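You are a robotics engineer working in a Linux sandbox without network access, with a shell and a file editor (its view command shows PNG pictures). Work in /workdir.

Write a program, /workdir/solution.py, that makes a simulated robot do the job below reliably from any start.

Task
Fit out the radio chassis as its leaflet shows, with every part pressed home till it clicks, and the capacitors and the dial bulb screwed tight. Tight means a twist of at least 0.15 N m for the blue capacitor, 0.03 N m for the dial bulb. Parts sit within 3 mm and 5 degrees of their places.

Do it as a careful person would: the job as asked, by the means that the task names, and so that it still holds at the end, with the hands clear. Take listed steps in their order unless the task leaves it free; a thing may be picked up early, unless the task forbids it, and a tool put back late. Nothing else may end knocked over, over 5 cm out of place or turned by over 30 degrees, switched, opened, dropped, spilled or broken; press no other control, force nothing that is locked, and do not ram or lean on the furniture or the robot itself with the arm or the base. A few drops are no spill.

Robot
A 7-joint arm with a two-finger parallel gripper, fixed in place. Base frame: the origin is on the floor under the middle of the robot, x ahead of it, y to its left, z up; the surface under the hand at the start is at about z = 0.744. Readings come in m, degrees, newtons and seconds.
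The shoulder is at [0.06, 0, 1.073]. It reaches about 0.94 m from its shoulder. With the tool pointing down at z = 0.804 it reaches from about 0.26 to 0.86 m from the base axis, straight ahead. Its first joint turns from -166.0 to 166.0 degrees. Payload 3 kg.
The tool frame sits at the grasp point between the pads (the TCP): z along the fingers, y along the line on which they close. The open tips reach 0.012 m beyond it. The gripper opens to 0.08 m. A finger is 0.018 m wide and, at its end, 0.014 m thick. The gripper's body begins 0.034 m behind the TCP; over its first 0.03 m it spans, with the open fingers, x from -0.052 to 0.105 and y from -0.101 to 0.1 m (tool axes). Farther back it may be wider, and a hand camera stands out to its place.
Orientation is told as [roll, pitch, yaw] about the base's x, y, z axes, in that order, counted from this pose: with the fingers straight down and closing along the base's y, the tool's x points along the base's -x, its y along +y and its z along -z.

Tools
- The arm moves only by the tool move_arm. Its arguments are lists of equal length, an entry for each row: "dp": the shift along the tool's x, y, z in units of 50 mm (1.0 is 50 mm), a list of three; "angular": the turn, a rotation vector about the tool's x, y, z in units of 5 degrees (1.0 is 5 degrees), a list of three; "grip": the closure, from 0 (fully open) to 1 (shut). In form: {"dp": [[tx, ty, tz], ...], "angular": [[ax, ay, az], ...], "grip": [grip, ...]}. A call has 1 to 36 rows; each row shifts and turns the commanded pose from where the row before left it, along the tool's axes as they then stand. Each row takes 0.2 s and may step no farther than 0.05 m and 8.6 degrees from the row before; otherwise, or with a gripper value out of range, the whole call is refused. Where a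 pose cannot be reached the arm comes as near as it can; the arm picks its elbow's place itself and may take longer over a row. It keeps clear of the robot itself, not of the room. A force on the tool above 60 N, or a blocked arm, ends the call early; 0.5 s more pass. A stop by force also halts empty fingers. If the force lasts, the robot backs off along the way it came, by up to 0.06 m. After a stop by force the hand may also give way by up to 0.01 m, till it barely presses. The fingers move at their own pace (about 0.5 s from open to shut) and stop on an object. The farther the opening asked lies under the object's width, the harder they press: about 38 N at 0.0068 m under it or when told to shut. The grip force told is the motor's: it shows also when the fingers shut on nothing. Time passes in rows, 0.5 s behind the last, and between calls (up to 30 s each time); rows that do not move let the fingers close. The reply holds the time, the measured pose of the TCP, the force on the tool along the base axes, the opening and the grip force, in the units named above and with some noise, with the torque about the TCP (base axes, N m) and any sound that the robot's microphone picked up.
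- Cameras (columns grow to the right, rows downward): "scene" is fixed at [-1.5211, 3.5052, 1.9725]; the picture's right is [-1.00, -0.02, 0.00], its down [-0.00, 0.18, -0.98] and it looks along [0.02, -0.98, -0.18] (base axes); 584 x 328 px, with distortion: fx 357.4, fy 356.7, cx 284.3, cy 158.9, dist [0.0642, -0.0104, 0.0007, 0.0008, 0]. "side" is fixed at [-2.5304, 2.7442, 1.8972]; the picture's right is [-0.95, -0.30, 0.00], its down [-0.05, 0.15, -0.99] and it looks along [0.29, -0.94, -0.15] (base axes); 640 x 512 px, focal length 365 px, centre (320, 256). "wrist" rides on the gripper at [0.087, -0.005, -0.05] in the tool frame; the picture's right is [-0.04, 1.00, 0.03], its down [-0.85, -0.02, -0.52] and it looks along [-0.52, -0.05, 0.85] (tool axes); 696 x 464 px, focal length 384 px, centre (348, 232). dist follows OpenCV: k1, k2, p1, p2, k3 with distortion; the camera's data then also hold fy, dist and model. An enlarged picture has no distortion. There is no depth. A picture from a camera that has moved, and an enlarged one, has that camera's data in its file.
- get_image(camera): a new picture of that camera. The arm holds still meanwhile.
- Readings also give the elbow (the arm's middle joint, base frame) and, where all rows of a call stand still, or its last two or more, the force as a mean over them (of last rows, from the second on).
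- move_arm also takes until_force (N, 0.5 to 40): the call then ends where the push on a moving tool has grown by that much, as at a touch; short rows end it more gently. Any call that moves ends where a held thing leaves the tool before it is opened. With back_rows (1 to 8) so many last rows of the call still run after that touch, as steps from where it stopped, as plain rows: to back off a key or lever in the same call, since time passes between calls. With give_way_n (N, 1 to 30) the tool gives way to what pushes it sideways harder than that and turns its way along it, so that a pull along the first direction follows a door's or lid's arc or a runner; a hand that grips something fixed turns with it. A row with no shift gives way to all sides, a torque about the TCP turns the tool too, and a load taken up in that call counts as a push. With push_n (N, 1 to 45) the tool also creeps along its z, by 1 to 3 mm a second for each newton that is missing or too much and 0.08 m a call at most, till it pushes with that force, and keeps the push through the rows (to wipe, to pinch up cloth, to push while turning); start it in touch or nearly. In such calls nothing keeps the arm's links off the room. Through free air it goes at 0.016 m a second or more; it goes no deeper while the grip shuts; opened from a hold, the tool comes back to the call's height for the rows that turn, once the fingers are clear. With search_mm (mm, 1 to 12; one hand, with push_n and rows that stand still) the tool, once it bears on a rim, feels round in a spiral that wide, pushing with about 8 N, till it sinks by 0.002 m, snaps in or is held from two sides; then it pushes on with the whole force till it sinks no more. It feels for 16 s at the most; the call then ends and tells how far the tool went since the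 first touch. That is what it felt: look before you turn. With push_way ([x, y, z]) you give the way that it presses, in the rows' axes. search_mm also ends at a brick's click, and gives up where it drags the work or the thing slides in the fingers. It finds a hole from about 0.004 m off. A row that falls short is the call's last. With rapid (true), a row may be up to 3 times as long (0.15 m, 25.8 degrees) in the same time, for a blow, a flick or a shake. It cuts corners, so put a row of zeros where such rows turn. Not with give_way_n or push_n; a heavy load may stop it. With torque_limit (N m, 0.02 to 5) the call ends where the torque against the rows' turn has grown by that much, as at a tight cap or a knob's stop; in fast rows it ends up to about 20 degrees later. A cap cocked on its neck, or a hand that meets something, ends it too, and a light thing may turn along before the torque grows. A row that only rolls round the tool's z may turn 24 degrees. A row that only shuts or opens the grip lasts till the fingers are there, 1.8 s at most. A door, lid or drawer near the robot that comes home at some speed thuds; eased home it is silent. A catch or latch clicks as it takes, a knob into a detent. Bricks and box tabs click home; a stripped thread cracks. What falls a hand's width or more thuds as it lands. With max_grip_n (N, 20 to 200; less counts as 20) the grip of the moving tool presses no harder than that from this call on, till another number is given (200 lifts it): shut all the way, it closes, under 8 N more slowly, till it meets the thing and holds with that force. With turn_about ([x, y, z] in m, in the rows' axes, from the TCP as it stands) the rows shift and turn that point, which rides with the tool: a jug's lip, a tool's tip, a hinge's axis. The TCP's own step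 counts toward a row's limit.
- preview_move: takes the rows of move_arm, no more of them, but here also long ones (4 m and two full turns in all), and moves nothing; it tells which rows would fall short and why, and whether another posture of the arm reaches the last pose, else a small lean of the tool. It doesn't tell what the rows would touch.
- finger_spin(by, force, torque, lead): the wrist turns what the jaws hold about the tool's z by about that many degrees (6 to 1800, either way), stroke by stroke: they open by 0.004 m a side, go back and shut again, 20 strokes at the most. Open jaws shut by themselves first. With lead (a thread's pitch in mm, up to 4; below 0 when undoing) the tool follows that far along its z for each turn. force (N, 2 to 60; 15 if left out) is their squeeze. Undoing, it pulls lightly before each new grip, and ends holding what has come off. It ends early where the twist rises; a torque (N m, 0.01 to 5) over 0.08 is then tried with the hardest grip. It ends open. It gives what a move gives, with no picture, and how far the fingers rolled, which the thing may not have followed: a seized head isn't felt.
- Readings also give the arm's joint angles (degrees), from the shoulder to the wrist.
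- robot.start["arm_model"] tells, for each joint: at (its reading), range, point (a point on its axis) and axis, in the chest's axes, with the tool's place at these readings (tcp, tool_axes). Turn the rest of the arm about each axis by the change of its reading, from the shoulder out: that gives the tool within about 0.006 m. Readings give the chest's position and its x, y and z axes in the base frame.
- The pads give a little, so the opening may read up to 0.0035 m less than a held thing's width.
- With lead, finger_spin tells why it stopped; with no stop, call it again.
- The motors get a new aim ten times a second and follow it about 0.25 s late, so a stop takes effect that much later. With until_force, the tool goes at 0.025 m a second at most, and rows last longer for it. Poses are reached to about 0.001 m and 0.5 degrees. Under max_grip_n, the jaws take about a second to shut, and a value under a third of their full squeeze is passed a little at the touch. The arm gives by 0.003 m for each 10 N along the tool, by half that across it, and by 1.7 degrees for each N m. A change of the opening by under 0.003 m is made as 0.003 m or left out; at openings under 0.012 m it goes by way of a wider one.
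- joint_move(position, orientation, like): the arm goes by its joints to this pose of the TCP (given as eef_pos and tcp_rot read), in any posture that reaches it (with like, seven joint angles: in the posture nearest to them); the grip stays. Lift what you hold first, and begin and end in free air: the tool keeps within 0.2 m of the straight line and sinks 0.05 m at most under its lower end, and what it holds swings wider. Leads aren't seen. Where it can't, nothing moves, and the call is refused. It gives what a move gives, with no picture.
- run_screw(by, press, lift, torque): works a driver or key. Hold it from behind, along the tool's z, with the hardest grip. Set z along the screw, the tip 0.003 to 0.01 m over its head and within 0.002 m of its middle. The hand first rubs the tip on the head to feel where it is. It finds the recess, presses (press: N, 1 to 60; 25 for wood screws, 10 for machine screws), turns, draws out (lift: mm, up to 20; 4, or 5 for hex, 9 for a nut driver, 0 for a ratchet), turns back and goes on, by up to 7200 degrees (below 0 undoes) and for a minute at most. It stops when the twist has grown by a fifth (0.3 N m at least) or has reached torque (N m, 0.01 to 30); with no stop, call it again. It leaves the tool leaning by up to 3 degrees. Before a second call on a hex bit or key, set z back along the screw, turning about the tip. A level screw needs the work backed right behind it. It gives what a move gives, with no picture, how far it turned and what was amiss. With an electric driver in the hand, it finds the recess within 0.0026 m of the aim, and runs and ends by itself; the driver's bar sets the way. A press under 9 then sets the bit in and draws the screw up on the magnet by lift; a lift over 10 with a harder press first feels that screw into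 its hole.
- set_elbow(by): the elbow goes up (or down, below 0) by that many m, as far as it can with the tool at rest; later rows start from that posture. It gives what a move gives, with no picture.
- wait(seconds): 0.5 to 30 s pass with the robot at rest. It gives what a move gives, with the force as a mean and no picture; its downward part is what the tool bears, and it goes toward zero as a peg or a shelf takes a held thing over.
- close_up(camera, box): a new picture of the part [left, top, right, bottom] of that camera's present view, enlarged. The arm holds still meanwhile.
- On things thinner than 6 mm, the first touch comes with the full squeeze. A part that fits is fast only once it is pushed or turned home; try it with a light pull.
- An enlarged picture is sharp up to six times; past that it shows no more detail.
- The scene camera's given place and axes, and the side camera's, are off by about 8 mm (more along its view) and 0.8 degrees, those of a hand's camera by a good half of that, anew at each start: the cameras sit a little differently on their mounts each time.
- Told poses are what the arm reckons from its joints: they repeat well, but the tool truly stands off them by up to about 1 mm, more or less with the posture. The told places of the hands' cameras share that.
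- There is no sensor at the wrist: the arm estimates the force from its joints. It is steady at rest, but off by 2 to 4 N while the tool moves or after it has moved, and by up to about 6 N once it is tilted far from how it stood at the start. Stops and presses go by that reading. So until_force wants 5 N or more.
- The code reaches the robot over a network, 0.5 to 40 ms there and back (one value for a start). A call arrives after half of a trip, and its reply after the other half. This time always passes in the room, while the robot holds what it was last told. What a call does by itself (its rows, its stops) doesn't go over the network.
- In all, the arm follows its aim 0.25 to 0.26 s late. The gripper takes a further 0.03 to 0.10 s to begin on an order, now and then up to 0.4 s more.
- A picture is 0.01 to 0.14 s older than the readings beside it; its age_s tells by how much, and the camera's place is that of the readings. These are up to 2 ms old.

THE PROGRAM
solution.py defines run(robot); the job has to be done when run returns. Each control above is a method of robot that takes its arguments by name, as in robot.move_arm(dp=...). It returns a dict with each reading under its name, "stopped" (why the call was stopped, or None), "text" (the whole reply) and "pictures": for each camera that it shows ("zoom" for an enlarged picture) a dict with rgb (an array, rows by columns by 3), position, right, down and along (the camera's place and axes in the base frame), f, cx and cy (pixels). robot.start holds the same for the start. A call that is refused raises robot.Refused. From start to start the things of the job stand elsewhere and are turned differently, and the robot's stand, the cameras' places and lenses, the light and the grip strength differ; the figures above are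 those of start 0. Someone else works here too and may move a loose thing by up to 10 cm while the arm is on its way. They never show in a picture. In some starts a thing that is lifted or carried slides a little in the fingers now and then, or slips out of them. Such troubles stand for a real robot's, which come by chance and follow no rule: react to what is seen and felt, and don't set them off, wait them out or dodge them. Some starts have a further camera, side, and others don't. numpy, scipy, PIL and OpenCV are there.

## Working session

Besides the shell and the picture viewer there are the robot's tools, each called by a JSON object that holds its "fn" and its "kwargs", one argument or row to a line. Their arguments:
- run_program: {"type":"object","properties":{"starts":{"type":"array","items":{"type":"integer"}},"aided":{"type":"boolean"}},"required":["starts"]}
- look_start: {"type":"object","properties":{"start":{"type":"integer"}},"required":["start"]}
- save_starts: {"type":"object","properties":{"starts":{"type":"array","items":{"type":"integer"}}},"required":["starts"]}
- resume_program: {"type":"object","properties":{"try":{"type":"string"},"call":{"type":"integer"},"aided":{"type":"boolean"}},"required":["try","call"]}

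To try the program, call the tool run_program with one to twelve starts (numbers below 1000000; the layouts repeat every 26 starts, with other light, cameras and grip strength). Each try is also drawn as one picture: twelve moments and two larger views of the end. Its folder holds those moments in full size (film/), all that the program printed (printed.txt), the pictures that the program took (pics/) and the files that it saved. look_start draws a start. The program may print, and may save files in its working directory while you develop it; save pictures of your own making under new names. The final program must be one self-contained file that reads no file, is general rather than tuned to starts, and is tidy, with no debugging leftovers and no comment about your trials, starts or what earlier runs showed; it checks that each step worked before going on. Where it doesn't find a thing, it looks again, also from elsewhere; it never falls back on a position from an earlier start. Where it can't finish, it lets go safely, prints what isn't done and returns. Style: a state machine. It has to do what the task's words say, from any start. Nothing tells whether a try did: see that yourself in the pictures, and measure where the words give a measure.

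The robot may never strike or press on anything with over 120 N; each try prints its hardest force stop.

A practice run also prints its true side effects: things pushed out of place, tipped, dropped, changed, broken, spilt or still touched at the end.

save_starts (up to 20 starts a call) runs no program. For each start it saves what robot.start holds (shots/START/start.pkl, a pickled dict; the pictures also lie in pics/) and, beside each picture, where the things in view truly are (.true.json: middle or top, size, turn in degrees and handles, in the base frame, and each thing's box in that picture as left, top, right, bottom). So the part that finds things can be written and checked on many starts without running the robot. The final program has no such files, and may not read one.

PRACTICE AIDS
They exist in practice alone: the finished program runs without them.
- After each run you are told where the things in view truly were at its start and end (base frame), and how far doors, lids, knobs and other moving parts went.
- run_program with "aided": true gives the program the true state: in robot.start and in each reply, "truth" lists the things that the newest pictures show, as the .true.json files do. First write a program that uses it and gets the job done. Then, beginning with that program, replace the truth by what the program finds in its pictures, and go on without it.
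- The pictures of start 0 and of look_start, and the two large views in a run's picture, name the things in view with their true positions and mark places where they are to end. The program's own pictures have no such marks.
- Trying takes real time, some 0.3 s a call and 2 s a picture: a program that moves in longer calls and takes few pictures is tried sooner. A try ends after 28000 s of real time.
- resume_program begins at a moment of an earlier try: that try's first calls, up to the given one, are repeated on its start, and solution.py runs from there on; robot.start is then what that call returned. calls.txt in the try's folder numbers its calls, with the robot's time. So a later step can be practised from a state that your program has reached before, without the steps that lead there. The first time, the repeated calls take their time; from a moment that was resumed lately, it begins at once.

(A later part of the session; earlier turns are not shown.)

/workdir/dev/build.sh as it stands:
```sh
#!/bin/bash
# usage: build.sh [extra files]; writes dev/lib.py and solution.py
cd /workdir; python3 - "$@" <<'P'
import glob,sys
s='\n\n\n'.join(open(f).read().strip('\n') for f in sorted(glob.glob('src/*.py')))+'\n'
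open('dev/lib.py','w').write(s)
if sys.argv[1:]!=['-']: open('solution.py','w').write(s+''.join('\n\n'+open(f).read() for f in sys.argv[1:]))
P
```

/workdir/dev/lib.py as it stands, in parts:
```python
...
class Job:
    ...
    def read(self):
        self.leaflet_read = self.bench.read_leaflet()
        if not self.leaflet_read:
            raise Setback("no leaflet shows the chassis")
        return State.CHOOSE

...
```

```bash
cd /workdir && cat src/70_bench.py
```

```text
# ---------------------------------------------------------------- keeping track of the bench

MOST_DRAWN = 0.035  # from the chassis's first place


@dataclass(eq=False)
class Seat:
    """A place on the chassis (design mm): that of a standing part's foot, or of a lying part's middle."""
    name: str
    place: tuple
    done: bool = False
    cleared: bool = False  # of loose parts that it would hem in
    effort: int = 0  # steps spent on it


def leaflet_seats(valves):
    """All seats in the order of the leaflet's steps, given the valves that it shows in the large sockets."""
    def seats(names, sockets, height=48.5):
        return [Seat(name, (x, y, height)) for name, (x, y) in zip(names, SOCKETS[sockets])]

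    return (seats(["dial bulb"], "bulb") + [Seat("fuse", (-118, 0, 62)), Seat("aerial rod", (-105, 64, 102))]
            + seats(["capacitor"] * 2, "capacitor") + seats(valves, "valve")
            + seats(["glass valve"] * 3, "glass")
            + seats(["coil"] * 2, "coil") + seats(["screening can"] * 3, "glass", 45.3))


class Bench:
    """What is known of the table and the things on it, and the looks that keep this up to date."""
    FIRST_SPREAD = [0.02, 0.02, 0.01, 0.1, 0.03]
    CHASSIS_VIEWS = ((90, 0.06, 0.22), (0, 0.1, 0.2), (0, -0.06, 0.3), (-80, 0.06, 0.22), (180, 0.06, 0.22))

    def __init__(self, arm):
        self.arm, self.camera = arm, Camera(arm)
        self.chassis = self.table = self.kinds = self.white = None
        self.cards, self.holders, self.clutter, self.overviews = [], [], [], []
        self.drawn = np.zeros(3)  # how far the hand has shifted the chassis
        self.jogs = cycle((0, 0.06, -0.04, 0.03))  # each survey looks from other places
        self.seats = leaflet_seats(PRINTED_VALVES)
        self.loose = []
        self.just_seen = []
        self.leads = []  # places near which a part went missing
        self.doubted = []  # parts that were not where they seemed to be

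    @property
    def scene(self):
        fitted = [self.seated(seat) for seat in self.seats if seat.done]
        return Scene(self.table, chassis_blocks(self.chassis) + fitted + self.others + self.loose)

    @property
    def others(self):
        return [card_block(card) for card in self.cards] + self.holders + self.clutter

    def after_drawing(self, shift):
        """The bench as it would be with the chassis shifted."""
        bench = copy(self)
        bench.chassis = replace(self.chassis, origin=self.chassis.origin + shift)
        return bench

    def shift_away(self, part):
        """The shift of the chassis that gives the part the most room and disturbs other things the least."""
        shifts = MOST_DRAWN * heading(np.arange(0, 360, 10)) - self.drawn
        plate, outline = chassis_blocks(self.chassis)[0], box_outline(*PLATE_HALF, 8)[0]
        rim = self.chassis.world(np.stack([outline.real, outline.imag, np.full(len(outline), 8)], 1)) + shifts[:, None]
        pushed, rolled = (Scene(self.table, solids).to_solids(rim, 2 * MM).min(1)
                          for solids in (self.others, self.loose))
        return shifts[np.argmax(plate.distance(part.centre - shifts) + 5 * pushed + 0.3 * rolled)]

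    def seated(self, seat):
        kind, place = self.kinds[seat.name], self.chassis.world(seat.place)
        if seat.name in CLIPPED:
            return Part(kind, place, heading(self.chassis.yaw))
        return Part(kind, place + UP * kind.length / 2, UP)

    def missing(self):
        return Counter(seat.name for seat in self.seats if not seat.done) - Counter(p.kind.name for p in self.loose)

    def doubts(self, part):
        return len(twins(part, self.doubted))

    def free_seats(self, name):
        return [seat for seat in self.seats if seat.name == name and not seat.done]

    def put_off(self, seat):
        """Lets the other seats for that kind of part come first."""
        last = max(index for index, other in enumerate(self.seats) if other.name == seat.name)
        self.seats.remove(seat)
        self.seats.insert(last, seat)

    def overlook(self, swing):
        """Finds the chassis, the table and the leaflets roughly, from high above the robot's front."""
        arm, camera = self.arm, self.camera

        def view_from(pose):
            arm.glide(pose, 0.2)
            arm.raise_elbow()
            return camera.shoot()

        high = arm.pose.shifted(UP * (1.22 - arm.pose.position[2]))
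        arm.glide(high, 0.15)
        views = [view_from(Pose(turn("z", swing) @ high.position, turn("z", swing + yaw) @ high.axes))
                 for yaw in (0, 70, -70)]
        chassis = max((spot_chassis(view, ROUGH_TABLE_Z, [0.96]) for view in views), key=lambda found: found[1])[0]
        bearing = azimuth(chassis.origin)
        eye = 0.33 * heading(bearing) + 1.33 * UP
        self.overviews = views + [view_from(camera.aimed(eye, eye + 0.5 * heading(way) - UP, way, 0.0))
                                  for way in bearing + np.array([-55, 0, 55])]
        chassis, _, agreeing = fit_chassis(self.overviews[3:], chassis, RIMS, 0.02, self.FIRST_SPREAD)
        if agreeing < 6:
            raise Setback("the chassis is not seen")
        self.chassis = chassis
        self.map_room(self.overviews)

    def map_room(self, views):
        wood = WoodMap(views, self.chassis)
        self.table = find_table(wood, azimuth(self.chassis.origin))
        self.cards = find_cards(wood, self.table)

    def survey(self):
        """Looks at the whole table from above, and finds from that the camera's true mount and all things."""
        scene, views, bearing = self.scene, [], azimuth(self.chassis.origin)
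        plate = self.chassis.world(UP * PLATE_TOP)
        for roll, aside, height in self.CHASSIS_VIEWS:
            views += self.camera.look(scene, plate, height * UP - aside * heading(bearing + roll),
                                      bearing + roll + np.arange(-30, 31, 10))
        left, jog = -0.84 if self.kinds else -0.66, next(self.jogs)
        for row, y in enumerate(self.table.low[1] - jog + np.array([0.58, 0.43, 0.28, 0.13])):
            for x in np.arange(min(self.table.high[0], 1) + jog - 0.12 - 0.07 * (row % 2), left, -0.16)[::(-1) ** row]:
                spot = self.table.frame.world([x / MM, y / MM, 0])
                if flat_distance(spot, SHOULDER) < 0.98:
                    views += self.camera.look(scene, spot, 0.38 * UP)
        if not self.kinds:
            self.calibrate(views)
        table = self.table
        layers = Layers(views, table.frame.origin, table.frame.yaw,
                        (left - 0.06, min(table.high[0], 1)), (table.low[1], table.high[1]))
        self.holders, self.clutter, self.loose, self.leads = find_holders(layers, self.chassis.scale), [], [], []
        self.loose = self.find_parts(layers)
        self.clutter = [Clutter(layers, self.scene)]

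    def find_parts(self, layers, expected=()):
        """The missing parts that the layers show; those near the chassis and in several views are the likelier."""
        def likelihood(part):
            nearness = np.interp(flat_distance(part.centre, self.chassis.origin), (0.55, 0.7), (1, 0.6))
            witnesses = len(best_views(layers.views, part, 2))
            belief = (1.7 if is_known(part, expected) else 1) * 0.6 ** self.doubts(part)
            return part.score * part.kind.radius ** 0.2 * nearness * witnesses ** 2 * belief

        rated = rate_parts(layers, self.kinds, self.missing(), self.white, self.scene, expected)
        return select_parts(rated, self.missing(), likelihood)

    def calibrate(self, views):
        chassis, error = self.chassis, np.zeros(6)
        for marks, reach in ((RIMS, 0.02), (MARKS, 0.003), (MARKS, 0.0015)):
            chassis, error, agreeing = fit_chassis(views + self.overviews[3:], chassis, marks, reach,
                                                   self.FIRST_SPREAD, error)
        if agreeing < 40:
            self.chassis = None
            raise Setback("the chassis is not seen clearly")
        self.chassis, self.camera.mount_error = chassis, error
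        for view in self.overviews:
            view.correct(error)
        self.map_room(views + self.overviews)
        self.kinds, self.white = {name: Kind(name, chassis.scale) for name in PROFILES}, plate_tone(views, chassis)

    def read_leaflet(self):
        """Tells whether one of the leaflets has shown which valve goes where."""
        cards = sorted(self.cards, key=lambda card: flat_distance(card.origin, self.chassis.origin))
        for card, aside in product(cards, (60, 130)):
            ahead = card.yaw + 90
            for view in self.camera.look(self.scene, card.world([aside, -40, 100]), 0.28 * UP - 0.22 * heading(ahead),
                                         ahead + np.arange(-20, 21, 10)):
                valves = read_plan(view, card)
                if valves:
                    self.seats = leaflet_seats(valves)
                    return True
        return False

    def track_chassis(self, views):
        """Follows the chassis, which may have slid; tells whether the views show it."""
        for first in ([], [(MARKS, 0.006)], [(RIMS, 0.02), (MARKS, 0.003)]):
            chassis = replace(self.chassis, origin=self.on_table(self.chassis.origin))
            for marks, reach in first + [(MARKS, 0.002)]:
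                spread = [reach / 2, reach / 2, 0.0004, 2 * reach, 1e-6]
                chassis, _, agreeing = fit_chassis(views, chassis, marks, reach, spread)
            points, scene = self.chassis.world(MARKS[:, :3]), self.scene
            in_sight = sum((view.sees(points) & ~scene.hidden(points, view.eye)).sum() for view in views)
            if agreeing >= max(4 if first else 2, in_sight / 2):
                self.chassis = chassis
                return True
        return False

    def sighting(self, views, part, spread, reach):
        """The part as the views show it within reach of its place, with a score for its outline and its colours."""
        scene = self.scene
        hidden = scene.without(*(other for other in scene.parts if overlap(other, part))).hidden
        seen = fit_part(views, part, np.diag(spread), (reach, 0.0015), hidden)
        return replace(seen, score=seen.score * colour_match(views, seen, self.white, hidden))

    def shows_loose(self, view, part):
        return self.sighting([view], part, [0.001, 0.001, 0.0004, 0.005, 0.005, 0.01], 0.003).score > FAINT

    def shows_seated(self, views, seat, least=FAINT, short=0.0):
        """Whether the views show the seat's part in it, or that much short of home."""
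        if not views:
            return False
        self.track_chassis(views)
        seated = self.seated(seat)
        seated.centre += short * UP
        seen = self.sighting(views, seated, [0.0005, 0.0005, 0.002, 0.01, 0.01, 0.01], 0.004)
        aside, above = flat_distance(seen.centre, seated.centre), seen.centre[2] - seated.centre[2]
        return seen.score > least and max(aside, above) < 3 * MM

    def seat_views(self, seat):
        return self.views_around(self.seated(seat).centre, 0.2, 0.12, (60, 180, 300))

    def confirm(self, seat, views):
        """Marks the seat as done if these views or closer ones show its part in it, and tells so."""
        seat.done = True
        if not self.shows_seated(views, seat):
            seat.done = self.shows_seated(self.seat_views(seat), seat)
        if not seat.done:
            self.leads.append(self.seated(seat).centre)
        return seat.done

    def blindness(self, pose):
        """From 0 to 1: how few of the chassis's marks the camera would see with the tool at the pose."""
        mount, points = self.camera.mount, self.chassis.world(MARKS[:, :3])
        eye = pose.position + pose.axes @ mount.position
        right, down, along = ((points - eye) @ pose.axes @ mount.axes).T
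        in_sight = (np.abs(right) < 0.8 * along) & (np.abs(down + 0.12 * along) < 0.4 * along)
        return 0.7 ** (in_sight & ~self.scene.hidden(points, eye)).sum()

    def refind_chassis(self, held=None):
        views = self.views_around(self.chassis.origin, 0.34, 0.05, (0, 180), held)
        if self.track_chassis(views):
            return
        known = self.chassis
        for view in views:
            self.chassis = spot_chassis(view, known.origin[2], [known.scale])[0]
            if self.track_chassis(views):
                return
        self.chassis = known
        raise Setback("the chassis is not seen")

    def on_table(self, point):
        return np.append(point[:2], self.table.frame.origin[2])

    def views_around(self, place, height, aside, bearings, held=None):
        return [view for bearing in bearings
                for view in self.camera.look(self.scene, place, height * UP + aside * heading(bearing), held=held)]

    def update_parts(self, views, place, reach):
        """Finds the parts within reach of the place anew; those that no longer show are taken to be missing."""
        def well_seen(parts):
            return [part for part in parts if len(best_views(views, part, 2)) == 2]

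        near = well_seen(p for p in self.loose if flat_distance(p.centre, place) < reach)
        self.loose = [p for p in self.loose if p not in near]
        span = (-reach - 0.05, reach + 0.05)
        layers = Layers(views, self.on_table(place), 0.0, span, span)
        found = self.find_parts(layers, near)
        self.loose, self.just_seen = self.loose + found, well_seen(found)
        self.leads += [p.centre for p in near if self.missing()[p.kind.name] and not twins(p, found)]

    def inspect(self, part):
        if abs(part.axis[2]) < 0.7:
            views = self.views_around(part.centre, 0.21, 0.07, azimuth(part.axis) + np.array([25, 205]))
        else:
            views = self.views_around(part.centre, 0.19, 0.115, azimuth(part.centre) + np.array([90, 270]))
        self.update_parts(views, part.centre, 0.075)
        if part in self.loose:
            self.loose.remove(part)
            self.leads.append(part.centre)
        if not any(other.kind is part.kind for other in self.just_seen):
            self.doubted.append(part)

    def search(self, place):
        place = self.on_table(place)
        self.update_parts(self.views_around(place, 0.33, 0.09, azimuth(place) + np.arange(45, 360, 90)), place, 0.2)
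        self.just_seen = []
```

```bash
cd /workdir && cat src/60_plan.py src/40_scene.py
```

```text
# ---------------------------------------------------------------- choosing grasps and places

# Heights over the foot (design mm) at which parts are gripped: from the top, then from the side, the best first.
GRIPS = {"dial bulb": (31, (30.5, 23)), "fuse": (None, (19,)), "aerial rod": (None, (50, 30, 70, 10, 90)),
         "capacitor": (64, (56, 48, 38, 22)), "glass valve": (49, (46, 38, 28, 14)), "coil": (56, (50, 44, 35, 21)),
         "screening can": (61, (54, 46, 34, 16)), **dict.fromkeys(PRINTED_VALVES, (77, (49, 45, 71, 13)))}
TIGHTENING = {"dial bulb": (15, 0.06), "capacitor": (20, 0.2)}  # squeeze (N) and twist (N m), with a reserve
FIT, STAND, LAY = range(3)
SLACKS = (7 * MM, 3.5 * MM)
SKEW_COSTS = {15: 10.1, 30: 10.7, 45: 11.3, 60: 16, 90: 9}  # taken across its corners, a part may shoot out


@dataclass
class Move:
    """Where the hand takes or leaves a part, and how wide it is open there."""
    pose: Pose
    opening: float
    cost: float


@dataclass
class Grasp(Move):
    """A way to take a part, after which it can be fitted, stood up, or only laid down elsewhere."""
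    use: int
    width: float


def way_out(axes):
    """The steepest direction along the pads."""
    closing = axes[..., 1]
    return unit(UP - closing[..., 2:] * closing)


def shortfall(gap, least, ample):
    return np.where(gap < least * MM, np.inf, 5 * (np.maximum(ample - gap / MM, 0) / (ample - least)) ** 2)


def hand_tests(arm, scene, poses, openings, leeway=0.0):
    """Functions that give costs for some of the poses, the quickest first: for tight room and for strain."""
    def at(some, out, points):
        return poses[some].shifted(out * way_out(poses.axes[some])).world(points)

    def rough(some, out=0.0):
        return np.where(scene.clearance(at(some, out, ROUGH_BODY), 4 * MM).min(1) > 3 * MM, 0, np.inf)

    def tips(some):
        points = np.hstack([at(some, out, fingers(openings[some])) for out in (0, 0.02)])
        return (0.3 * shortfall(scene.height(points).min(1), 1, 3)
                + shortfall(scene.to_solids(points, 6 * MM).min(1), 0.7, 6))

    def posture(some):
        joints, strain = arm.model.postures(poses[some], leeway)
        return (0.6 * strain + 0.1 * np.linalg.norm(joints - arm.joints, axis=1)
                + shortfall(arm.model.clearance(joints, scene), 12, 40))

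    def body(some):
        points = at(some, 0.0, BODY)
        return (0.3 * shortfall(scene.height(points).min(1), 3, 9) + rough(some, 0.03)
                + shortfall(scene.to_solids(points, 12 * MM).min(1), 3, 12)
                + shortfall(np.minimum(scene.to_walls(points[:, ::3]), to_column(points[:, ::3])).min(1), 8, 30))

    return [rough, posture, tips, body]


def choose(cost, tests):
    """Index and total cost of the best option; the cost is infinite if none passes the tests."""
    totals, order = np.full(len(cost) + 1, np.inf), np.argsort(cost)
    for some in np.split(order, range(50, len(order), 200)):
        running = cost[some]
        for test in tests:
            hopeful = running < totals.min()
            some, running = some[hopeful], running[hopeful]
            if len(some):
                running = running + test(some)
        totals[some] = running
    return np.argmin(totals), totals.min()


def finger_reach(lean):
    """How far a finger's lowest corner passes the grasp point toward the axis of a part."""
    return TIP * np.cos(np.radians(lean)) + HALF_FINGER * np.abs(np.sin(np.radians(lean)))


def span(kind, skew, along):
    """Middle and width of the part between pads that are skewed against its axis and shifted along themselves."""
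    points = kind.skin @ turn("z", skew)
    across = points[np.abs(points[:, 0] - along) < HALF_FINGER + 1.5 * MM * bool(skew), 1]
    return (across.max() + across.min()) / 2, np.ptp(across)


def straight_grasps(kind, lies, cradled):
    """Rows of use, skew, lean toward the top, twist, shift along and across the pads, width and cost.

    Only the corner of a leaning finger fits between the saddles of the fuse's cradle, or between its clips.
    """
    top, sides = GRIPS[kind.name]
    for lean, twist in product((50, 45, 40, 35, 20, 10, 0, -10, -20, -35, -45), (0, 180)):
        lowest = (np.concatenate([FINGER, ROUGH_BODY]) @ (turn("y", lean) @ TOOL_DOWN @ turn("z", twist))[0]).min()
        for rank, grip in enumerate(sides):
            along, over_foot = grip * kind.mm - kind.length / 2, grip * kind.mm + lowest
            costs = {LAY: 7 + abs(lean) / 45 + 50 * abs(along)}
            if kind.name == "fuse" and abs(lean) <= 20:
                along = np.sign(lean) * MM
                costs = {} if cradled and abs(lean) < 20 else {**costs, FIT: 4 - abs(lean) / 5}
            elif kind.name == "aerial rod" and abs(lean) <= 20 and rank == 0:
                costs[FIT] = abs(lean) / 15
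            elif top and lean >= 35 and over_foot > 3.5 * MM:
                costs = {STAND: abs(lean - 46) / 10 + 0.3 * (rank + shortfall(over_foot, 3, 12)) + (2 if lies else 6)}
            for use, cost in costs.items():
                yield use, 0, lean, twist, along, *span(kind, 0, along), cost
    if top and not lies:
        along = top * kind.mm - kind.length / 2
        leaning = [] if kind.name in TIGHTENING else product((76, 64), (0, 180))
        for lean, twist in [(90, 0), *leaning]:
            yield FIT, 0, lean, twist, along, 0, 2 * kind.radius_at(along - 8 * MM), (90 - lean) / 12


def skewed_grasps(kind):
    """Likewise for grasps that take a lying part aslant or by its ends; no finger may slip into a hollow end."""
    for skew, side in product((-60, -45, -30, -15, 15, 30, 45, 60, 90), (-1, 0, 1)):
        along = side * np.abs(heading(skew)) @ [kind.length / 5, 4 * MM, 0]
        if "hollow" in kind.colours and abs(skew) > 45:
            along = side * (kind.radius - 3 * MM)
            if abs(skew) != (90 if side else 60):
                continue
        middle, width = span(kind, skew, along)
        for lean, twist in product((-45, -35, -20, -10, 0, 10, 20, 35, 45), (0, 180)):
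            yield LAY, skew, lean, twist, along, middle, width, SKEW_COSTS[abs(skew)] + abs(side) + abs(lean) / 30


def stretched_grasps(part):
    """Likewise for grasps with the arm stretched, which get no more than the near side of a lying part."""
    kind, skew = part.kind, (azimuth(SHOULDER - part.centre) - azimuth(part.axis) + 90) % 180 - 90
    side = np.sign(heading(azimuth(part.axis) + skew) @ (SHOULDER - part.centre))
    shapes = [(np.clip(skew, -15, 15), kind.length / 2 - inset * MM) for inset in (3, 7)]
    if has_flat_top(kind) and "hollow" not in kind.colours:
        shapes += [(np.sign(skew) * max(abs(skew), 78), short * MM) for short in (8, 12)]
    for (skew, along), lean, twist in product(shapes, (35, 40, 45), (0, 180)):
        yield LAY, skew, side * lean, twist, side * along, *span(kind, skew, side * (along - 8 * MM)), 13


def plan_grasp(arm, scene, part, failed=(), seating_cost=lambda held, width: 0):
    """The best grasp for the part that suits its seat and is unlike the failed ones (parts and poses), or None."""
    kind, lies, far = part.kind, abs(part.axis[2]) < 0.7, np.linalg.norm(part.centre - SHOULDER) > 0.92
    deepest, cradled = max(kind.radius - 3 * MM, 3 * MM), scene.height(part.centre) > kind.radius + 8 * MM
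    shapes, rolls, bites = list(straight_grasps(kind, lies, cradled)), range(0, 360, 10), [(deepest, 0)]
    if lies:
        shapes, rolls = shapes + list(skewed_grasps(kind)), (0, -7, 7, -14, 14, -22, 22, -32, 32)
        bites = [(bite, 5 * MM / bite) for bite in {deepest, max(0.35 * kind.radius, 3 * MM), 2 * MM}]
        bites += [(7 * MM, 0)] * (kind.name == "aerial rod")
    holds = [*product(shapes, bites), *product(stretched_grasps(part) if lies and far else [], [(deepest, 0)])]
    options = np.array([(*shape, roll, *bite, slack) for (shape, bite), roll, slack in product(holds, rolls, SLACKS)
                        if shape[6] + 2 * slack < FULL_OPENING + 2 * MM])
    use, skew, lean, twist, along, across, width, cost, roll, bite, shallow, slack = options.T
    frames = part.frame() @ turn("z", skew) @ turn("x", roll)
    shifts = np.stack([along, across, np.maximum(finger_reach(lean) - bite, 0) * (lies | (use == LAY))], 1)
    poses = Pose(part.centre + (frames @ shifts[..., None])[..., 0],
                 frames @ turn("y", lean) @ TOOL_DOWN @ turn("z", twist))
    openings = np.minimum(width + 2 * slack, FULL_OPENING)
    shallow[width < 1.5 * kind.radius] *= 3  # a neck does not rest on the table, so it can duck under the pads
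    shallow *= 1 + np.isin(np.abs(skew), (30, 45, 60)) * np.abs(lean) / 20  # a pad's corner slips off a rim
    shallow += 500 * np.maximum(np.abs(heading(roll) * heading(skew))[:, 1] * width / 2 - bite, 0)  # one pad is higher
    cost = np.where(poses.axes[:, 2, 2] < -0.55, cost + shallow + 7 * np.abs(poses.axes[:, 2, 1]), np.inf)
    for before, pose in failed:
        if before.kind is kind and flat_distance(before.centre, part.centre) < 0.1:
            since = part.frame() @ before.frame().T if lies else np.eye(3)
            unlike = (np.linalg.norm(poses.position - part.centre - since @ (pose.position - before.centre), axis=1)
                      / 0.012 + angle_between(poses.axes[..., 2], since @ pose.axes[:, 2]) / 25)
            cost += 5 * np.exp(-unlike ** 2) * (poses.axes[..., 1] @ since @ pose.axes[:, 1]) ** 8
    _, first, alike = np.unique([use, lean, twist, bite], axis=1, return_index=True, return_inverse=True)
    at_seat = cache(lambda i: seating_cost(poses[i].to_tool(part), width[i]) if use[i] == FIT else 0)
    tests = hand_tests(arm, scene, poses, openings, 0.7 * LEEWAY * far) + [
        lambda some: [0 if use[i] != LAY or can_lay(poses[i], part, openings[i]) else np.inf for i in some],
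        lambda some: list(map(at_seat, first[alike.ravel()[some]]))]
    best, total = choose(cost, tests)
    return Grasp(poses[best], openings[best], total, int(use[best]), width[best]) if np.isfinite(total) else None


def attitude(held, axis, upward):
    """Axes of the tool that turn the held part's axis that way; if it lies, that side of the tool is up."""
    toward = upward + np.array([0.001, 0, -0.1]) if abs(axis[2]) < 0.7 else np.array([0.0, 1.0, 0.0])
    return replace(held, axis=axis).frame() @ held.frame(toward).T


def can_lay(pose, part, opening):
    """Whether the hand that takes the part at that pose clears the table when it lays the part down."""
    held = pose.to_tool(part)
    hand = np.concatenate([fingers(opening), BODY + 2 * MM * UP])
    return ((hand - held.centre) @ attitude(held, heading(0), pose.axes[2])[2]).min() > 1.2 * MM - part.kind.radius


def plan_seating(arm, scene, held, width, seated, blindness, leeway):
    """The best pose of the hand that has the held part where the seated one is to be, or None."""
    clipped = held.kind.name in CLIPPED
    yaw, slack = np.array(list(product(range(0, 360, 180 if clipped else 10), SLACKS))).T
    axes = turn("z", yaw) @ attitude(held, seated.axis, -UP)
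    poses, openings = Pose(seated.centre - axes @ held.centre, axes), width + 2 * slack
    tests = hand_tests(arm, scene, poses.shifted(UP * 3 * MM * clipped), openings, leeway)
    tests.append(lambda some: [3 * blindness(poses[i].shifted(0.02 * UP)) for i in some])
    best, total = choose(1.0 * (slack < 5 * MM), tests)
    return Move(poses[best], openings[best], total) if np.isfinite(total) else None


def plan_drawing(arm, scene, chassis, shift):
    """The best hold on the core of the chassis's transformer for drawing it by the shift, or None."""
    poses = Pose(chassis.world([(100, 64, 108)] * 2), turn("z", chassis.yaw + np.array([0, 180])) @ TOOL_DOWN)
    openings = np.full(len(poses), 0.05)
    best, total = choose(arm.model.postures(poses.shifted(shift), LEEWAY)[1], hand_tests(arm, scene, poses, openings))
    return Move(poses[best], openings[best], total) if np.isfinite(total) else None


def free_spots(scene, near, used):
    """The best places on the table for setting a part down and taking it again, and their costs."""
    table = scene.table
    spots = Grid(table.frame.origin, turn("z", table.frame.yaw), (-0.5, 0.5), table.low[1] + [0.09, 0.45], 0.03)
    spots = spots.points().reshape(-1, 3)
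    cost = (1.5 * shortfall(scene.to_solids(spots + 0.01 * UP, 0.11), 50, 110) + 2 * flat_distance(spots, near)
            + np.interp(table.margins(spots).min(1), (0.085, 0.13, 0.17, 0.3), (8, 2, 0.45, 0), np.inf)
            + np.interp(flat_distance(spots, SHOULDER), (0.41, 0.46, 0.62, 0.75), (0.7, 0, 0, 1.3), np.inf, np.inf)
            + sum(1.5 * (flat_distance(spots, place) < 0.04) for place in used))
    best = np.argsort(cost)[:60]
    return spots[best], cost[best]


def plan_setting_down(arm, scene, held, upright, spots, cost):
    """The best pose of the hand that stands or lays the held part on one of the spots, or None.

    A laid part leaves room for the leaning grasp that stands it up, and would roll along the table's edge.
    """
    spot, yaw = np.array(list(product(range(len(spots)), range(0, 360, 15)))).T
    axes = turn("z", yaw) @ attitude(held, UP if upright else heading(0), arm.pose.axes[2])
    centres = spots[spot] + UP * (held.kind.length / 2 if upright else held.kind.radius)
    poses = Pose(centres - axes @ held.centre, axes)
    openings = np.full(len(poses), min(arm.width + 2 * SLACKS[0], FULL_OPENING))
    cost, tests = cost[spot], hand_tests(arm, scene, poses.shifted(3 * MM * UP * (not upright)), openings)
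    if not upright:
        lean = 20 if held.kind.name in CLIPPED else 45
        again = Pose(spots[spot] + 0.02 * (UP + heading(yaw)), turn("z", yaw) @ turn("y", lean) @ TOOL_DOWN)
        cost = cost + 2 * (heading(yaw) @ heading(scene.table.frame.yaw)) ** 2
        tests += hand_tests(arm, scene, again, openings)
    best, total = choose(cost, tests)
    return Move(poses[best], openings[best], total) if np.isfinite(total) else None
# ---------------------------------------------------------------- what is in the way

FAR = 0.06
CHASSIS_BOXES = [((-160, 160), (-100, 100), PLATE_TOP),  # the plate
                 ((-148, -62), (38, 90), 85),  # the tuning capacitor
                 ((-159, -139), (55, 73), 103), ((-71, -51), (55, 73), 103),  # the clips of the rod
                 ((-138, -127.8), (-8, 8), 63.5), ((-108.2, -98), (-8, 8), 63.5),  # the clips of the fuse
                 ((83, 152), (46, 82), 101), ((95, 140), (33, 95), 90)]  # the transformer


class Block:
    """A box that stands on the table, perhaps with rounded corners or a sloping front."""

    def __init__(self, frame, x_range, y_range, height, rounding=0.0, slope=None):
        self.frame, self.rounding, self.slope = frame, rounding, slope
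        self.middle = np.array([np.mean(x_range), np.mean(y_range), 0])
        self.half = np.array([np.ptp(x_range) / 2, np.ptp(y_range) / 2, height])
        self.centre = frame.world(self.middle + UP * height / 2)
        self.extent = np.abs(turn("z", frame.yaw)) @ (self.half * [1, 1, 0.5]) * MM * frame.scale

    def distance(self, points):
        local = self.frame.design(points) - self.middle
        beyond = np.abs(local) - self.half
        aside = corner_distance(*(beyond[:, :2] + self.rounding).T) - self.rounding
        distance = corner_distance(aside, beyond[:, 2])
        if self.slope:
            distance = np.maximum(distance, (local + [0, self.half[1], 0]) @ turn("x", self.slope)[:, 2])
        return distance * MM * self.frame.scale


def chassis_blocks(chassis):
    sockets = [((x - r, x + r), (y - r, y + r), 57, r)
               for name, r in SOCKET_RADIUS.items() for x, y in SOCKETS[name]]
    return [Block(chassis, *box) for box in CHASSIS_BOXES + sockets]


def card_block(card):
    x, y = CARD_WIDTH / 2, CARD_DEPTH / 2
    return Block(card, (-x, x), (-y, y), CARD_HEIGHT + 5, slope=CARD_SLOPE)


@dataclass
class Scene:
    """The table, the walls taken to stand along its sides and back, and the solids on it."""
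    table: Table
    solids: list

    @property
    def parts(self):
        return [solid for solid in self.solids if isinstance(solid, Part)]

    def plus(self, thing):
        return Scene(self.table, self.solids + [thing])

    def without(self, *things):
        return Scene(self.table, [s for s in self.solids if s not in things])

    def to_solids(self, points, far=FAR):
        flat = points.reshape(-1, 3)
        distance = np.full(len(flat), far)
        x, y, z = np.ascontiguousarray(flat.T)
        low, high = np.array([(c.min(initial=9), c.max(initial=-9)) for c in (x, y, z)]).T
        for solid in self.solids:
            first, last = solid.centre - solid.extent - far, solid.centre + solid.extent + far
            if (first < high).all() and (last > low).all():
                near = np.flatnonzero((z < last[2]) & (x > first[0]) & (x < last[0]) & (y > first[1]) & (y < last[1]))
                distance[near] = np.minimum(distance[near], solid.distance(flat[near]))
        return distance.reshape(points.shape[:-1])

    def to_walls(self, points):
        return self.table.margins(points)[..., [0, 2, 3]].min(-1)

    def height(self, points):
        return points[..., 2] - self.table.frame.origin[2]

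    def clearance(self, points, far=FAR):
        return np.minimum.reduce([self.to_solids(points, far), self.to_walls(points), self.height(points)])

    def hidden(self, points, eye):
        ray = points + np.linspace(0.004, 0.14, 18)[:, None, None] * unit(eye - points)
        return (self.to_solids(ray, MM) < 0.5 * MM).any(0)
```

```bash
cd /workdir && dev/build.sh && cmp solution.py dev/lib.py && md5sum solution.py && grep -n -i -E "open\(|pickle|truth|debug|TODO|imwrite|np\.load|np\.save" solution.py | head; grep -n "print(" solution.py; tail -5 solution.py; python3 -c "import ast;ast.parse(open('solution.py').read())" && ls runs | tail -3
```

```text
e7fe60686cf3f5693a20a87ba0f9324c  solution.py
1937:                print(f"{state.name.lower()}: {setback}")
1940:        print("Not fitted: " + ", ".join(left) if left else "All parts are fitted.")
2091:        print(f"{self.part.kind.name}: {reason}")
        return State.DONE


def run(robot):
    Job(robot).run()
047_start224
047_start225
047_start227
```

{"fn": "run_program", "kwargs": {
  "starts": [228,229,230,231,232,233,234,235]
}}

```text
start 228: the program ran to its end; ended at 1997 s after 1257 calls; force stops 0; side effects: none; picture: runs/048_start228/film.png
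truly, at the start (base frame, m): radio chassis middle [0.602, -0.004, 0.784], turned -89.0 degrees; red valve middle [0.448, 0.034, 0.75], turned -142.0 degrees; grey valve middle [0.482, 0.285, 0.75], turned 73.0 degrees; gold valve middle [0.443, 0.205, 0.749], turned 133.0 degrees; small glass valve middle [0.613, 0.337, 0.743], turned 38.0 degrees; small glass valve middle [0.782, 0.335, 0.743], turned -34.0 degrees; small glass valve middle [0.775, 0.018, 0.743], turned 156.0 degrees; screening can middle [0.752, -0.056, 0.749], turned -160.0 degrees; screening can middle [0.442, -0.128, 0.749], turned 154.0 degrees; copper coil middle [0.527, 0.364, 0.749], turned 173.0 degrees; copper coil middle [0.458, 0.127, 0.749], turned -116.0 degrees; blue capacitor middle [0.764, -0.165, 0.747], turned -145.0 degrees; dial bulb middle [0.814, -0.298, 0.74], turned 128.0 degrees; white fuse middle [0.674, -0.289, 0.762], turned 75.0 degrees; black aerial rod middle [0.725, -0.303, 0.762], turned -107.0 degrees; valve holder middle [0.643, 0.247, 0.741], turned -90.0 degrees
truly, at the end (base frame, m): radio chassis middle [0.601, -0.004, 0.784], turned -89.0 degrees; red valve middle [0.664, 0.008, 0.824], turned -141.0 degrees; grey valve middle [0.665, -0.049, 0.824], turned -79.0 degrees; gold valve middle [0.601, -0.009, 0.824], turned -159.0 degrees; small glass valve middle [0.538, -0.004, 0.81], turned 121.0 degrees; small glass valve middle [0.539, -0.131, 0.81], turned 134.0 degrees; small glass valve middle [0.536, 0.121, 0.81], turned 179.0 degrees; screening can middle [0.536, 0.121, 0.811], turned -144.0 degrees; screening can middle [0.538, -0.005, 0.811], turned 49.0 degrees; screening can middle [0.539, -0.132, 0.811], turned -165.0 degrees; copper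 coil middle [0.537, 0.058, 0.812], turned -47.0 degrees; copper coil middle [0.539, -0.068, 0.812], turned -62.0 degrees; blue capacitor middle [0.602, -0.071, 0.816], turned -114.0 degrees; blue capacitor middle [0.603, -0.133, 0.816], turned -115.0 degrees; dial bulb middle [0.6, 0.05, 0.798], turned 162.0 degrees; white fuse middle [0.599, 0.112, 0.794], turned -89.0 degrees
press: the part does not click
press: the part does not click
press: the part does not click
All parts are fitted.

start 229: the program ran to its end; ended at 2206 s after 1374 calls; force stops 0; side effects: none; picture: runs/048_start229/film.png
truly, at the start (base frame, m): radio chassis middle [0.483, 0.476, 0.792], turned -42.0 degrees; gold valve middle [0.165, 0.554, 0.757], turned -44.0 degrees; screening can middle [0.516, 0.184, 0.757], turned -169.0 degrees; screening can middle [0.622, 0.313, 0.783], turned 38.0 degrees; screening can middle [0.83, 0.299, 0.757], turned -71.0 degrees; copper coil middle [0.146, 0.638, 0.757], turned 44.0 degrees; copper coil middle [0.238, 0.521, 0.757], turned 76.0 degrees; blue capacitor middle [0.431, 0.287, 0.755], turned 109.0 degrees; blue capacitor middle [0.772, 0.193, 0.755], turned -8.0 degrees; white fuse middle [0.719, 0.366, 0.769], turned 135.0 degrees; black aerial rod middle [0.757, 0.404, 0.77], turned 135.0 degrees
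truly, at the end (base frame, m): radio chassis middle [0.461, 0.452, 0.792], turned -44.0 degrees; red valve middle [0.496, 0.507, 0.832], turned 28.0 degrees; grey valve middle [0.538, 0.467, 0.832], turned -34.0 degrees; gold valve middle [0.464, 0.449, 0.832], turned -64.0 degrees; small glass valve middle [0.325, 0.494, 0.818], turned -124.0 degrees; small glass valve middle [0.51, 0.319, 0.818], turned -150.0 degrees; small glass valve middle [0.417, 0.406, 0.819], turned 14.0 degrees; screening can middle [0.324, 0.494, 0.82], turned -157.0 degrees; screening can middle [0.417, 0.406, 0.82], turned -51.0 degrees; screening can middle [0.509, 0.318, 0.82], turned -154.0 degrees; copper coil middle [0.371, 0.45, 0.821], turned -75.0 degrees; copper coil middle [0.463, 0.362, 0.821], turned -117.0 degrees; blue capacitor middle [0.554, 0.363, 0.825], turned 120.0 degrees; blue capacitor middle [0.51, 0.406, 0.825], turned 83.0 degrees; dial bulb middle [0.421, 0.49, 0.806], turned 150.0 degrees; white fuse middle [0.376, 0.533, 0.802], turned 136.0 degrees
pick: stopped in row 4: the held thing left the tool; the commanded pose is now the measured one
pick: stopped in row 4: the held thing left the tool; the commanded pose is now the measured one
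insert: stopped in row 3: the held thing left the tool; the commanded pose is now the measured one
press: the part does not click
press: the part does not click
All parts are fitted.

start 230: the program ran to its end; ended at 2007 s after 1240 calls; force stops 0; side effects: none; picture: runs/048_start230/film.png
truly, at the start (base frame, m): radio chassis middle [0.606, 0.123, 0.78], turned -77.0 degrees; grey valve middle [0.433, 0.241, 0.746], turned 71.0 degrees; gold valve middle [0.756, 0.322, 0.746], turned 13.0 degrees; small glass valve middle [0.741, 0.201, 0.74], turned 20.0 degrees; screening can middle [0.782, 0.035, 0.746], turned -2.0 degrees; screening can middle [0.752, -0.24, 0.746], turned 15.0 degrees; screening can middle [0.418, 0.116, 0.746], turned 119.0 degrees; blue capacitor middle [0.488, -0.054, 0.744], turned 165.0 degrees; blue capacitor middle [0.881, -0.127, 0.744], turned -94.0 degrees; dial bulb middle [0.528, -0.209, 0.737], turned -11.0 degrees; white fuse middle [0.741, -0.08, 0.758], turned 104.0 degrees; black aerial rod middle [0.791, -0.068, 0.758], turned 104.0 degrees; parts holder middle [0.69, -0.093, 0.745], turned -76.0 degrees
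truly, at the end (base frame, m): radio chassis middle [0.601, 0.121, 0.78], turned -76.0 degrees; red valve middle [0.658, 0.147, 0.818], turned -130.0 degrees; grey valve middle [0.671, 0.093, 0.818], turned -129.0 degrees; gold valve middle [0.602, 0.116, 0.818], turned -96.0 degrees; small glass valve middle [0.541, 0.106, 0.805], turned -135.0 degrees; small glass valve middle [0.512, 0.224, 0.805], turned -34.0 degrees; small glass valve middle [0.571, -0.012, 0.805], turned 110.0 degrees; screening can middle [0.512, 0.225, 0.806], turned -27.0 degrees; screening can middle [0.542, 0.106, 0.806], turned -66.0 degrees; screening can middle [0.571, -0.013, 0.806], turned 164.0 degrees; copper coil middle [0.527, 0.165, 0.807], turned -13.0 degrees; copper coil middle [0.556, 0.047, 0.807], turned -29.0 degrees; blue capacitor middle [0.617, 0.058, 0.811], turned -81.0 degrees; blue capacitor middle [0.631, 0.0, 0.811], turned -102.0 degrees; dial bulb middle [0.588, 0.172, 0.793], turned -77.0 degrees; white fuse middle [0.574, 0.23, 0.79], turned 104.0 degrees
press: the part does not click
press: the part does not click
All parts are fitted.

start 231: the program ran to its end; ended at 1923 s after 1187 calls; force stops 0; side effects: none; picture: runs/048_start231/film.png
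truly, at the start (base frame, m): radio chassis middle [0.605, -0.07, 0.796], turned -98.0 degrees; red valve middle [0.437, -0.07, 0.761], turned -45.0 degrees; grey valve middle [0.469, 0.0, 0.761], turned -130.0 degrees; gold valve middle [0.656, 0.28, 0.762], turned 96.0 degrees; small glass valve middle [0.785, -0.061, 0.755], turned 174.0 degrees; screening can middle [0.619, -0.446, 0.761], turned -73.0 degrees; screening can middle [0.415, -0.23, 0.761], turned 5.0 degrees; screening can middle [0.777, 0.0, 0.761], turned -104.0 degrees; copper coil middle [0.472, 0.294, 0.761], turned -169.0 degrees; blue capacitor middle [0.412, -0.117, 0.759], turned 20.0 degrees; blue capacitor middle [0.75, -0.134, 0.759], turned 50.0 degrees; dial bulb middle [0.632, -0.277, 0.769], turned 130.0 degrees; white fuse middle [0.665, -0.321, 0.773], turned 83.0 degrees; black aerial rod middle [0.716, -0.327, 0.773], turned 83.0 degrees; parts holder middle [0.612, -0.315, 0.76], turned -97.0 degrees
truly, at the end (base frame, m): radio chassis middle [0.573, -0.065, 0.796], turned -100.0 degrees; red valve middle [0.637, -0.063, 0.835], turned 42.0 degrees; grey valve middle [0.627, -0.119, 0.835], turned 40.0 degrees; gold valve middle [0.571, -0.069, 0.835], turned 31.0 degrees; small glass valve middle [0.51, -0.054, 0.822], turned -43.0 degrees; small glass valve middle [0.49, -0.178, 0.822], turned -132.0 degrees; small glass valve middle [0.531, 0.07, 0.822], turned 86.0 degrees; screening can middle [0.531, 0.07, 0.823], turned 65.0 degrees; screening can middle [0.51, -0.054, 0.823], turned -42.0 degrees; screening can middle [0.49, -0.178, 0.823], turned -99.0 degrees; copper coil middle [0.521, 0.008, 0.824], turned 76.0 degrees; copper coil middle [0.5, -0.116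, 0.824], turned 152.0 degrees; blue capacitor middle [0.561, -0.131, 0.828], turned -27.0 degrees; blue capacitor middle [0.551, -0.191, 0.828], turned -52.0 degrees; dial bulb middle [0.582, -0.011, 0.809], turned 93.0 degrees; white fuse middle [0.592, 0.05, 0.806], turned -100.0 degrees
All parts are fitted.

start 232: the program ran to its end; ended at 1981 s after 1236 calls; force stops 0; side effects: none; picture: runs/048_start232/film.png
truly, at the start (base frame, m): radio chassis middle [0.392, -0.449, 0.794], turned -143.0 degrees; red valve middle [0.628, -0.496, 0.761], turned -33.0 degrees; grey valve middle [0.458, -0.194, 0.761], turned 40.0 degrees; gold valve middle [0.688, -0.358, 0.794], turned -133.0 degrees; small glass valve middle [0.666, -0.229, 0.756], turned -86.0 degrees; copper coil middle [0.806, -0.469, 0.761], turned -139.0 degrees; copper coil middle [0.533, -0.554, 0.761], turned 40.0 degrees; letter e block middle [0.647, -0.136, 0.757], turned -113.0 degrees; valve holder middle [0.629, -0.337, 0.754], turned -136.0 degrees
truly, at the end (base frame, m): radio chassis middle [0.391, -0.449, 0.794], turned -143.0 degrees; red valve middle [0.436, -0.49, 0.832], turned -99.0 degrees; grey valve middle [0.393, -0.523, 0.832], turned -115.0 degrees; gold valve middle [0.387, -0.452, 0.832], turned 170.0 degrees; small glass valve middle [0.259, -0.474, 0.819], turned 115.0 degrees; small glass valve middle [0.355, -0.401, 0.819], turned 162.0 degrees; small glass valve middle [0.451, -0.329, 0.819], turned 170.0 degrees; screening can middle [0.451, -0.329, 0.82], turned 179.0 degrees; screening can middle [0.355, -0.401, 0.82], turned -179.0 degrees; screening can middle [0.259, -0.473, 0.82], turned 106.0 degrees; copper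 coil middle [0.307, -0.437, 0.821], turned -123.0 degrees; copper coil middle [0.403, -0.365, 0.821], turned 176.0 degrees; blue capacitor middle [0.294, -0.522, 0.825], turned -37.0 degrees; blue capacitor middle [0.34, -0.487, 0.825], turned -96.0 degrees; dial bulb middle [0.432, -0.418, 0.807], turned -81.0 degrees; white fuse middle [0.479, -0.383, 0.804], turned 37.0 degrees
press: the part does not click
All parts are fitted.

start 233: the program ran to its end; ended at 1754 s after 1148 calls; force stops 0; side effects: none; picture: runs/048_start233/film.png
truly, at the start (base frame, m): radio chassis middle [0.495, 0.32, 0.796], turned -150.0 degrees; red valve middle [0.708, 0.426, 0.763], turned -74.0 degrees; small glass valve middle [0.624, 0.524, 0.757], turned -129.0 degrees; screening can middle [0.567, 0.02, 0.763], turned -54.0 degrees; screening can middle [0.788, 0.326, 0.763], turned -137.0 degrees; screening can middle [0.848, 0.091, 0.763], turned 46.0 degrees; copper coil middle [0.292, 0.374, 0.762], turned -111.0 degrees; copper coil middle [0.586, 0.663, 0.762], turned 131.0 degrees; blue capacitor middle [0.698, 0.231, 0.76], turned -117.0 degrees; blue capacitor middle [0.557, 0.116, 0.76], turned 172.0 degrees; dial bulb middle [0.721, 0.008, 0.754], turned -159.0 degrees; white fuse middle [0.798, 0.184, 0.774], turned -54.0 degrees; black aerial rod middle [0.838, 0.214, 0.774], turned 127.0 degrees
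truly, at the end (base frame, m): radio chassis middle [0.495, 0.32, 0.796], turned -150.0 degrees; red valve middle [0.535, 0.273, 0.833], turned -97.0 degrees; gold valve middle [0.488, 0.246, 0.833], turned -25.0 degrees; grey valve middle [0.49, 0.317, 0.833], turned -58.0 degrees; small glass valve middle [0.361, 0.311, 0.82], turned 25.0 degrees; small glass valve middle [0.567, 0.432, 0.82], turned -24.0 degrees; small glass valve middle [0.464, 0.371, 0.82], turned 18.0 degrees; screening can middle [0.567, 0.432, 0.821], turned 91.0 degrees; screening can middle [0.464, 0.371, 0.821], turned 99.0 degrees; screening can middle [0.361, 0.311, 0.821], turned 8.0 degrees; copper coil middle [0.516, 0.402, 0.822], turned 80.0 degrees; copper coil middle [0.413, 0.341, 0.822], turned -37.0 degrees; blue capacitor middle [0.44, 0.287, 0.826], turned 81.0 degrees; blue capacitor middle [0.39, 0.258, 0.826], turned 143.0 degrees; dial bulb middle [0.539, 0.346, 0.808], turned 105.0 degrees; white fuse middle [0.59, 0.376, 0.805], turned 30.0 degrees
coil: it is not seen between the fingers
All parts are fitted.

start 234: the program ran to its end; ended at 1859 s after 1165 calls; force stops 0; side effects: none; picture: runs/048_start234/film.png
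truly, at the start (base frame, m): radio chassis middle [0.62, -0.012, 0.793], turned -87.0 degrees; red valve middle [0.452, 0.067, 0.76], turned 167.0 degrees; gold valve middle [0.763, 0.106, 0.76], turned -32.0 degrees; grey valve middle [0.786, 0.258, 0.76], turned -124.0 degrees; small glass valve middle [0.524, 0.195, 0.78], turned 4.0 degrees; small glass valve middle [0.467, 0.314, 0.754], turned 96.0 degrees; small glass valve middle [0.542, 0.326, 0.754], turned 120.0 degrees; screening can middle [0.796, -0.159, 0.76], turned 119.0 degrees; copper coil middle [0.332, 0.068, 0.76], turned -97.0 degrees; blue capacitor middle [0.468, -0.083, 0.758], turned -139.0 degrees; letter e block middle [0.472, 0.4, 0.756], turned -130.0 degrees; letter b block middle [0.603, 0.363, 0.756], turned -95.0 degrees; letter l block middle [0.5, 0.471, 0.756], turned -98.0 degrees; valve holder middle [0.624, 0.226, 0.752], turned -88.0 degrees; letter s block middle [0.575, 0.479, 0.756], turned -78.0 degrees; red locking wedge middle [0.669, 0.359, 0.763], turned -77.0 degrees
truly, at the end (base frame, m): radio chassis middle [0.588, -0.01, 0.793], turned -90.0 degrees; red valve middle [0.648, 0.001, 0.831], turned 163.0 degrees; gold valve middle [0.647, -0.054, 0.831], turned 135.0 degrees; grey valve middle [0.588, -0.015, 0.831], turned -136.0 degrees; small glass valve middle [0.527, 0.11, 0.818], turned -59.0 degrees; small glass valve middle [0.528, -0.131, 0.818], turned -113.0 degrees; small glass valve middle [0.527, -0.011, 0.818], turned 169.0 degrees; screening can middle [0.527, 0.11, 0.819], turned -6.0 degrees; screening can middle [0.527, -0.011, 0.819], turned -52.0 degrees; screening can middle [0.528, -0.131, 0.819], turned -90.0 degrees; copper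 coil middle [0.527, 0.05, 0.82], turned -26.0 degrees; copper coil middle [0.528, -0.071, 0.82], turned -60.0 degrees; blue capacitor middle [0.588, -0.074, 0.824], turned -143.0 degrees; blue capacitor middle [0.588, -0.133, 0.824], turned 172.0 degrees; dial bulb middle [0.587, 0.041, 0.806], turned -157.0 degrees; white fuse middle [0.587, 0.101, 0.803], turned 90.0 degrees
press: the part does not click
press: the part does not click
All parts are fitted.

start 235: the program ran to its end; ended at 1781 s after 1160 calls; force stops 0; side effects: none; picture: runs/048_start235/film.png
truly, at the start (base frame, m): radio chassis middle [0.648, 0.054, 0.794], turned -73.0 degrees; red valve middle [0.77, 0.373, 0.761], turned -130.0 degrees; grey valve middle [0.504, 0.276, 0.761], turned -106.0 degrees; gold valve middle [0.78, 0.139, 0.761], turned -53.0 degrees; small glass valve middle [0.47, 0.178, 0.755], turned -34.0 degrees; small glass valve middle [0.553, 0.426, 0.755], turned -1.0 degrees; small glass valve middle [0.476, 0.129, 0.755], turned -20.0 degrees; screening can middle [0.81, -0.292, 0.761], turned -158.0 degrees; copper coil middle [0.655, 0.274, 0.783], turned 139.0 degrees; blue capacitor middle [0.481, -0.071, 0.759], turned 140.0 degrees; white fuse middle [0.714, -0.183, 0.772], turned 96.0 degrees; black aerial rod middle [0.764, -0.178, 0.773], turned 96.0 degrees; valve holder middle [0.653, 0.303, 0.753], turned -94.0 degrees; letter e block middle [0.457, 0.471, 0.757], turned -120.0 degrees; letter b block middle [0.572, 0.476, 0.758], turned -79.0 degrees
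truly, at the end (base frame, m): radio chassis middle [0.648, 0.053, 0.794], turned -73.0 degrees; red valve middle [0.702, 0.08, 0.831], turned -18.0 degrees; grey valve middle [0.717, 0.029, 0.831], turned -31.0 degrees; gold valve middle [0.649, 0.048, 0.831], turned -95.0 degrees; small glass valve middle [0.59, 0.035, 0.819], turned -132.0 degrees; small glass valve middle [0.556, 0.15, 0.818], turned -143.0 degrees; small glass valve middle [0.625, -0.079, 0.818], turned 162.0 degrees; screening can middle [0.556, 0.15, 0.819], turned -121.0 degrees; screening can middle [0.59, 0.035, 0.819], turned -111.0 degrees; screening can middle [0.625, -0.079, 0.819], turned -85.0 degrees; copper coil middle [0.608, -0.022, 0.82], turned -130.0 degrees; copper coil middle [0.573, 0.093, 0.82], turned 99.0 degrees; blue capacitor middle [0.666, -0.008, 0.824], turned -6.0 degrees; blue capacitor middle [0.683, -0.064, 0.824], turned 1.0 degrees; dial bulb middle [0.633, 0.102, 0.806], turned 171.0 degrees; white fuse middle [0.616, 0.157, 0.803], turned 107.0 degrees
press: the part does not click
press: the part does not click
All parts are fitted.
```

```bash
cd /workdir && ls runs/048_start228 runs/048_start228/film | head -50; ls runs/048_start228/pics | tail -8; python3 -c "
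from PIL import Image; print(Image.open('runs/048_start228/film.png').size)"
```

```text
runs/048_start228:
calls.txt
film
film.png
pics
printed.txt
solution.py

runs/048_start228/film:
00_0s.png
01_47s.png
02_81s.png
03_146s.png
04_226s.png
05_373s.png
06_647s.png
07_919s.png
08_1134s.png
09_1399s.png
10_1634s.png
11_1997s.png
984_wrist.json
984_wrist.png
993_wrist.json
993_wrist.png
996_wrist.json
996_wrist.png
999_wrist.json
999_wrist.png
(1280, 1000)
```

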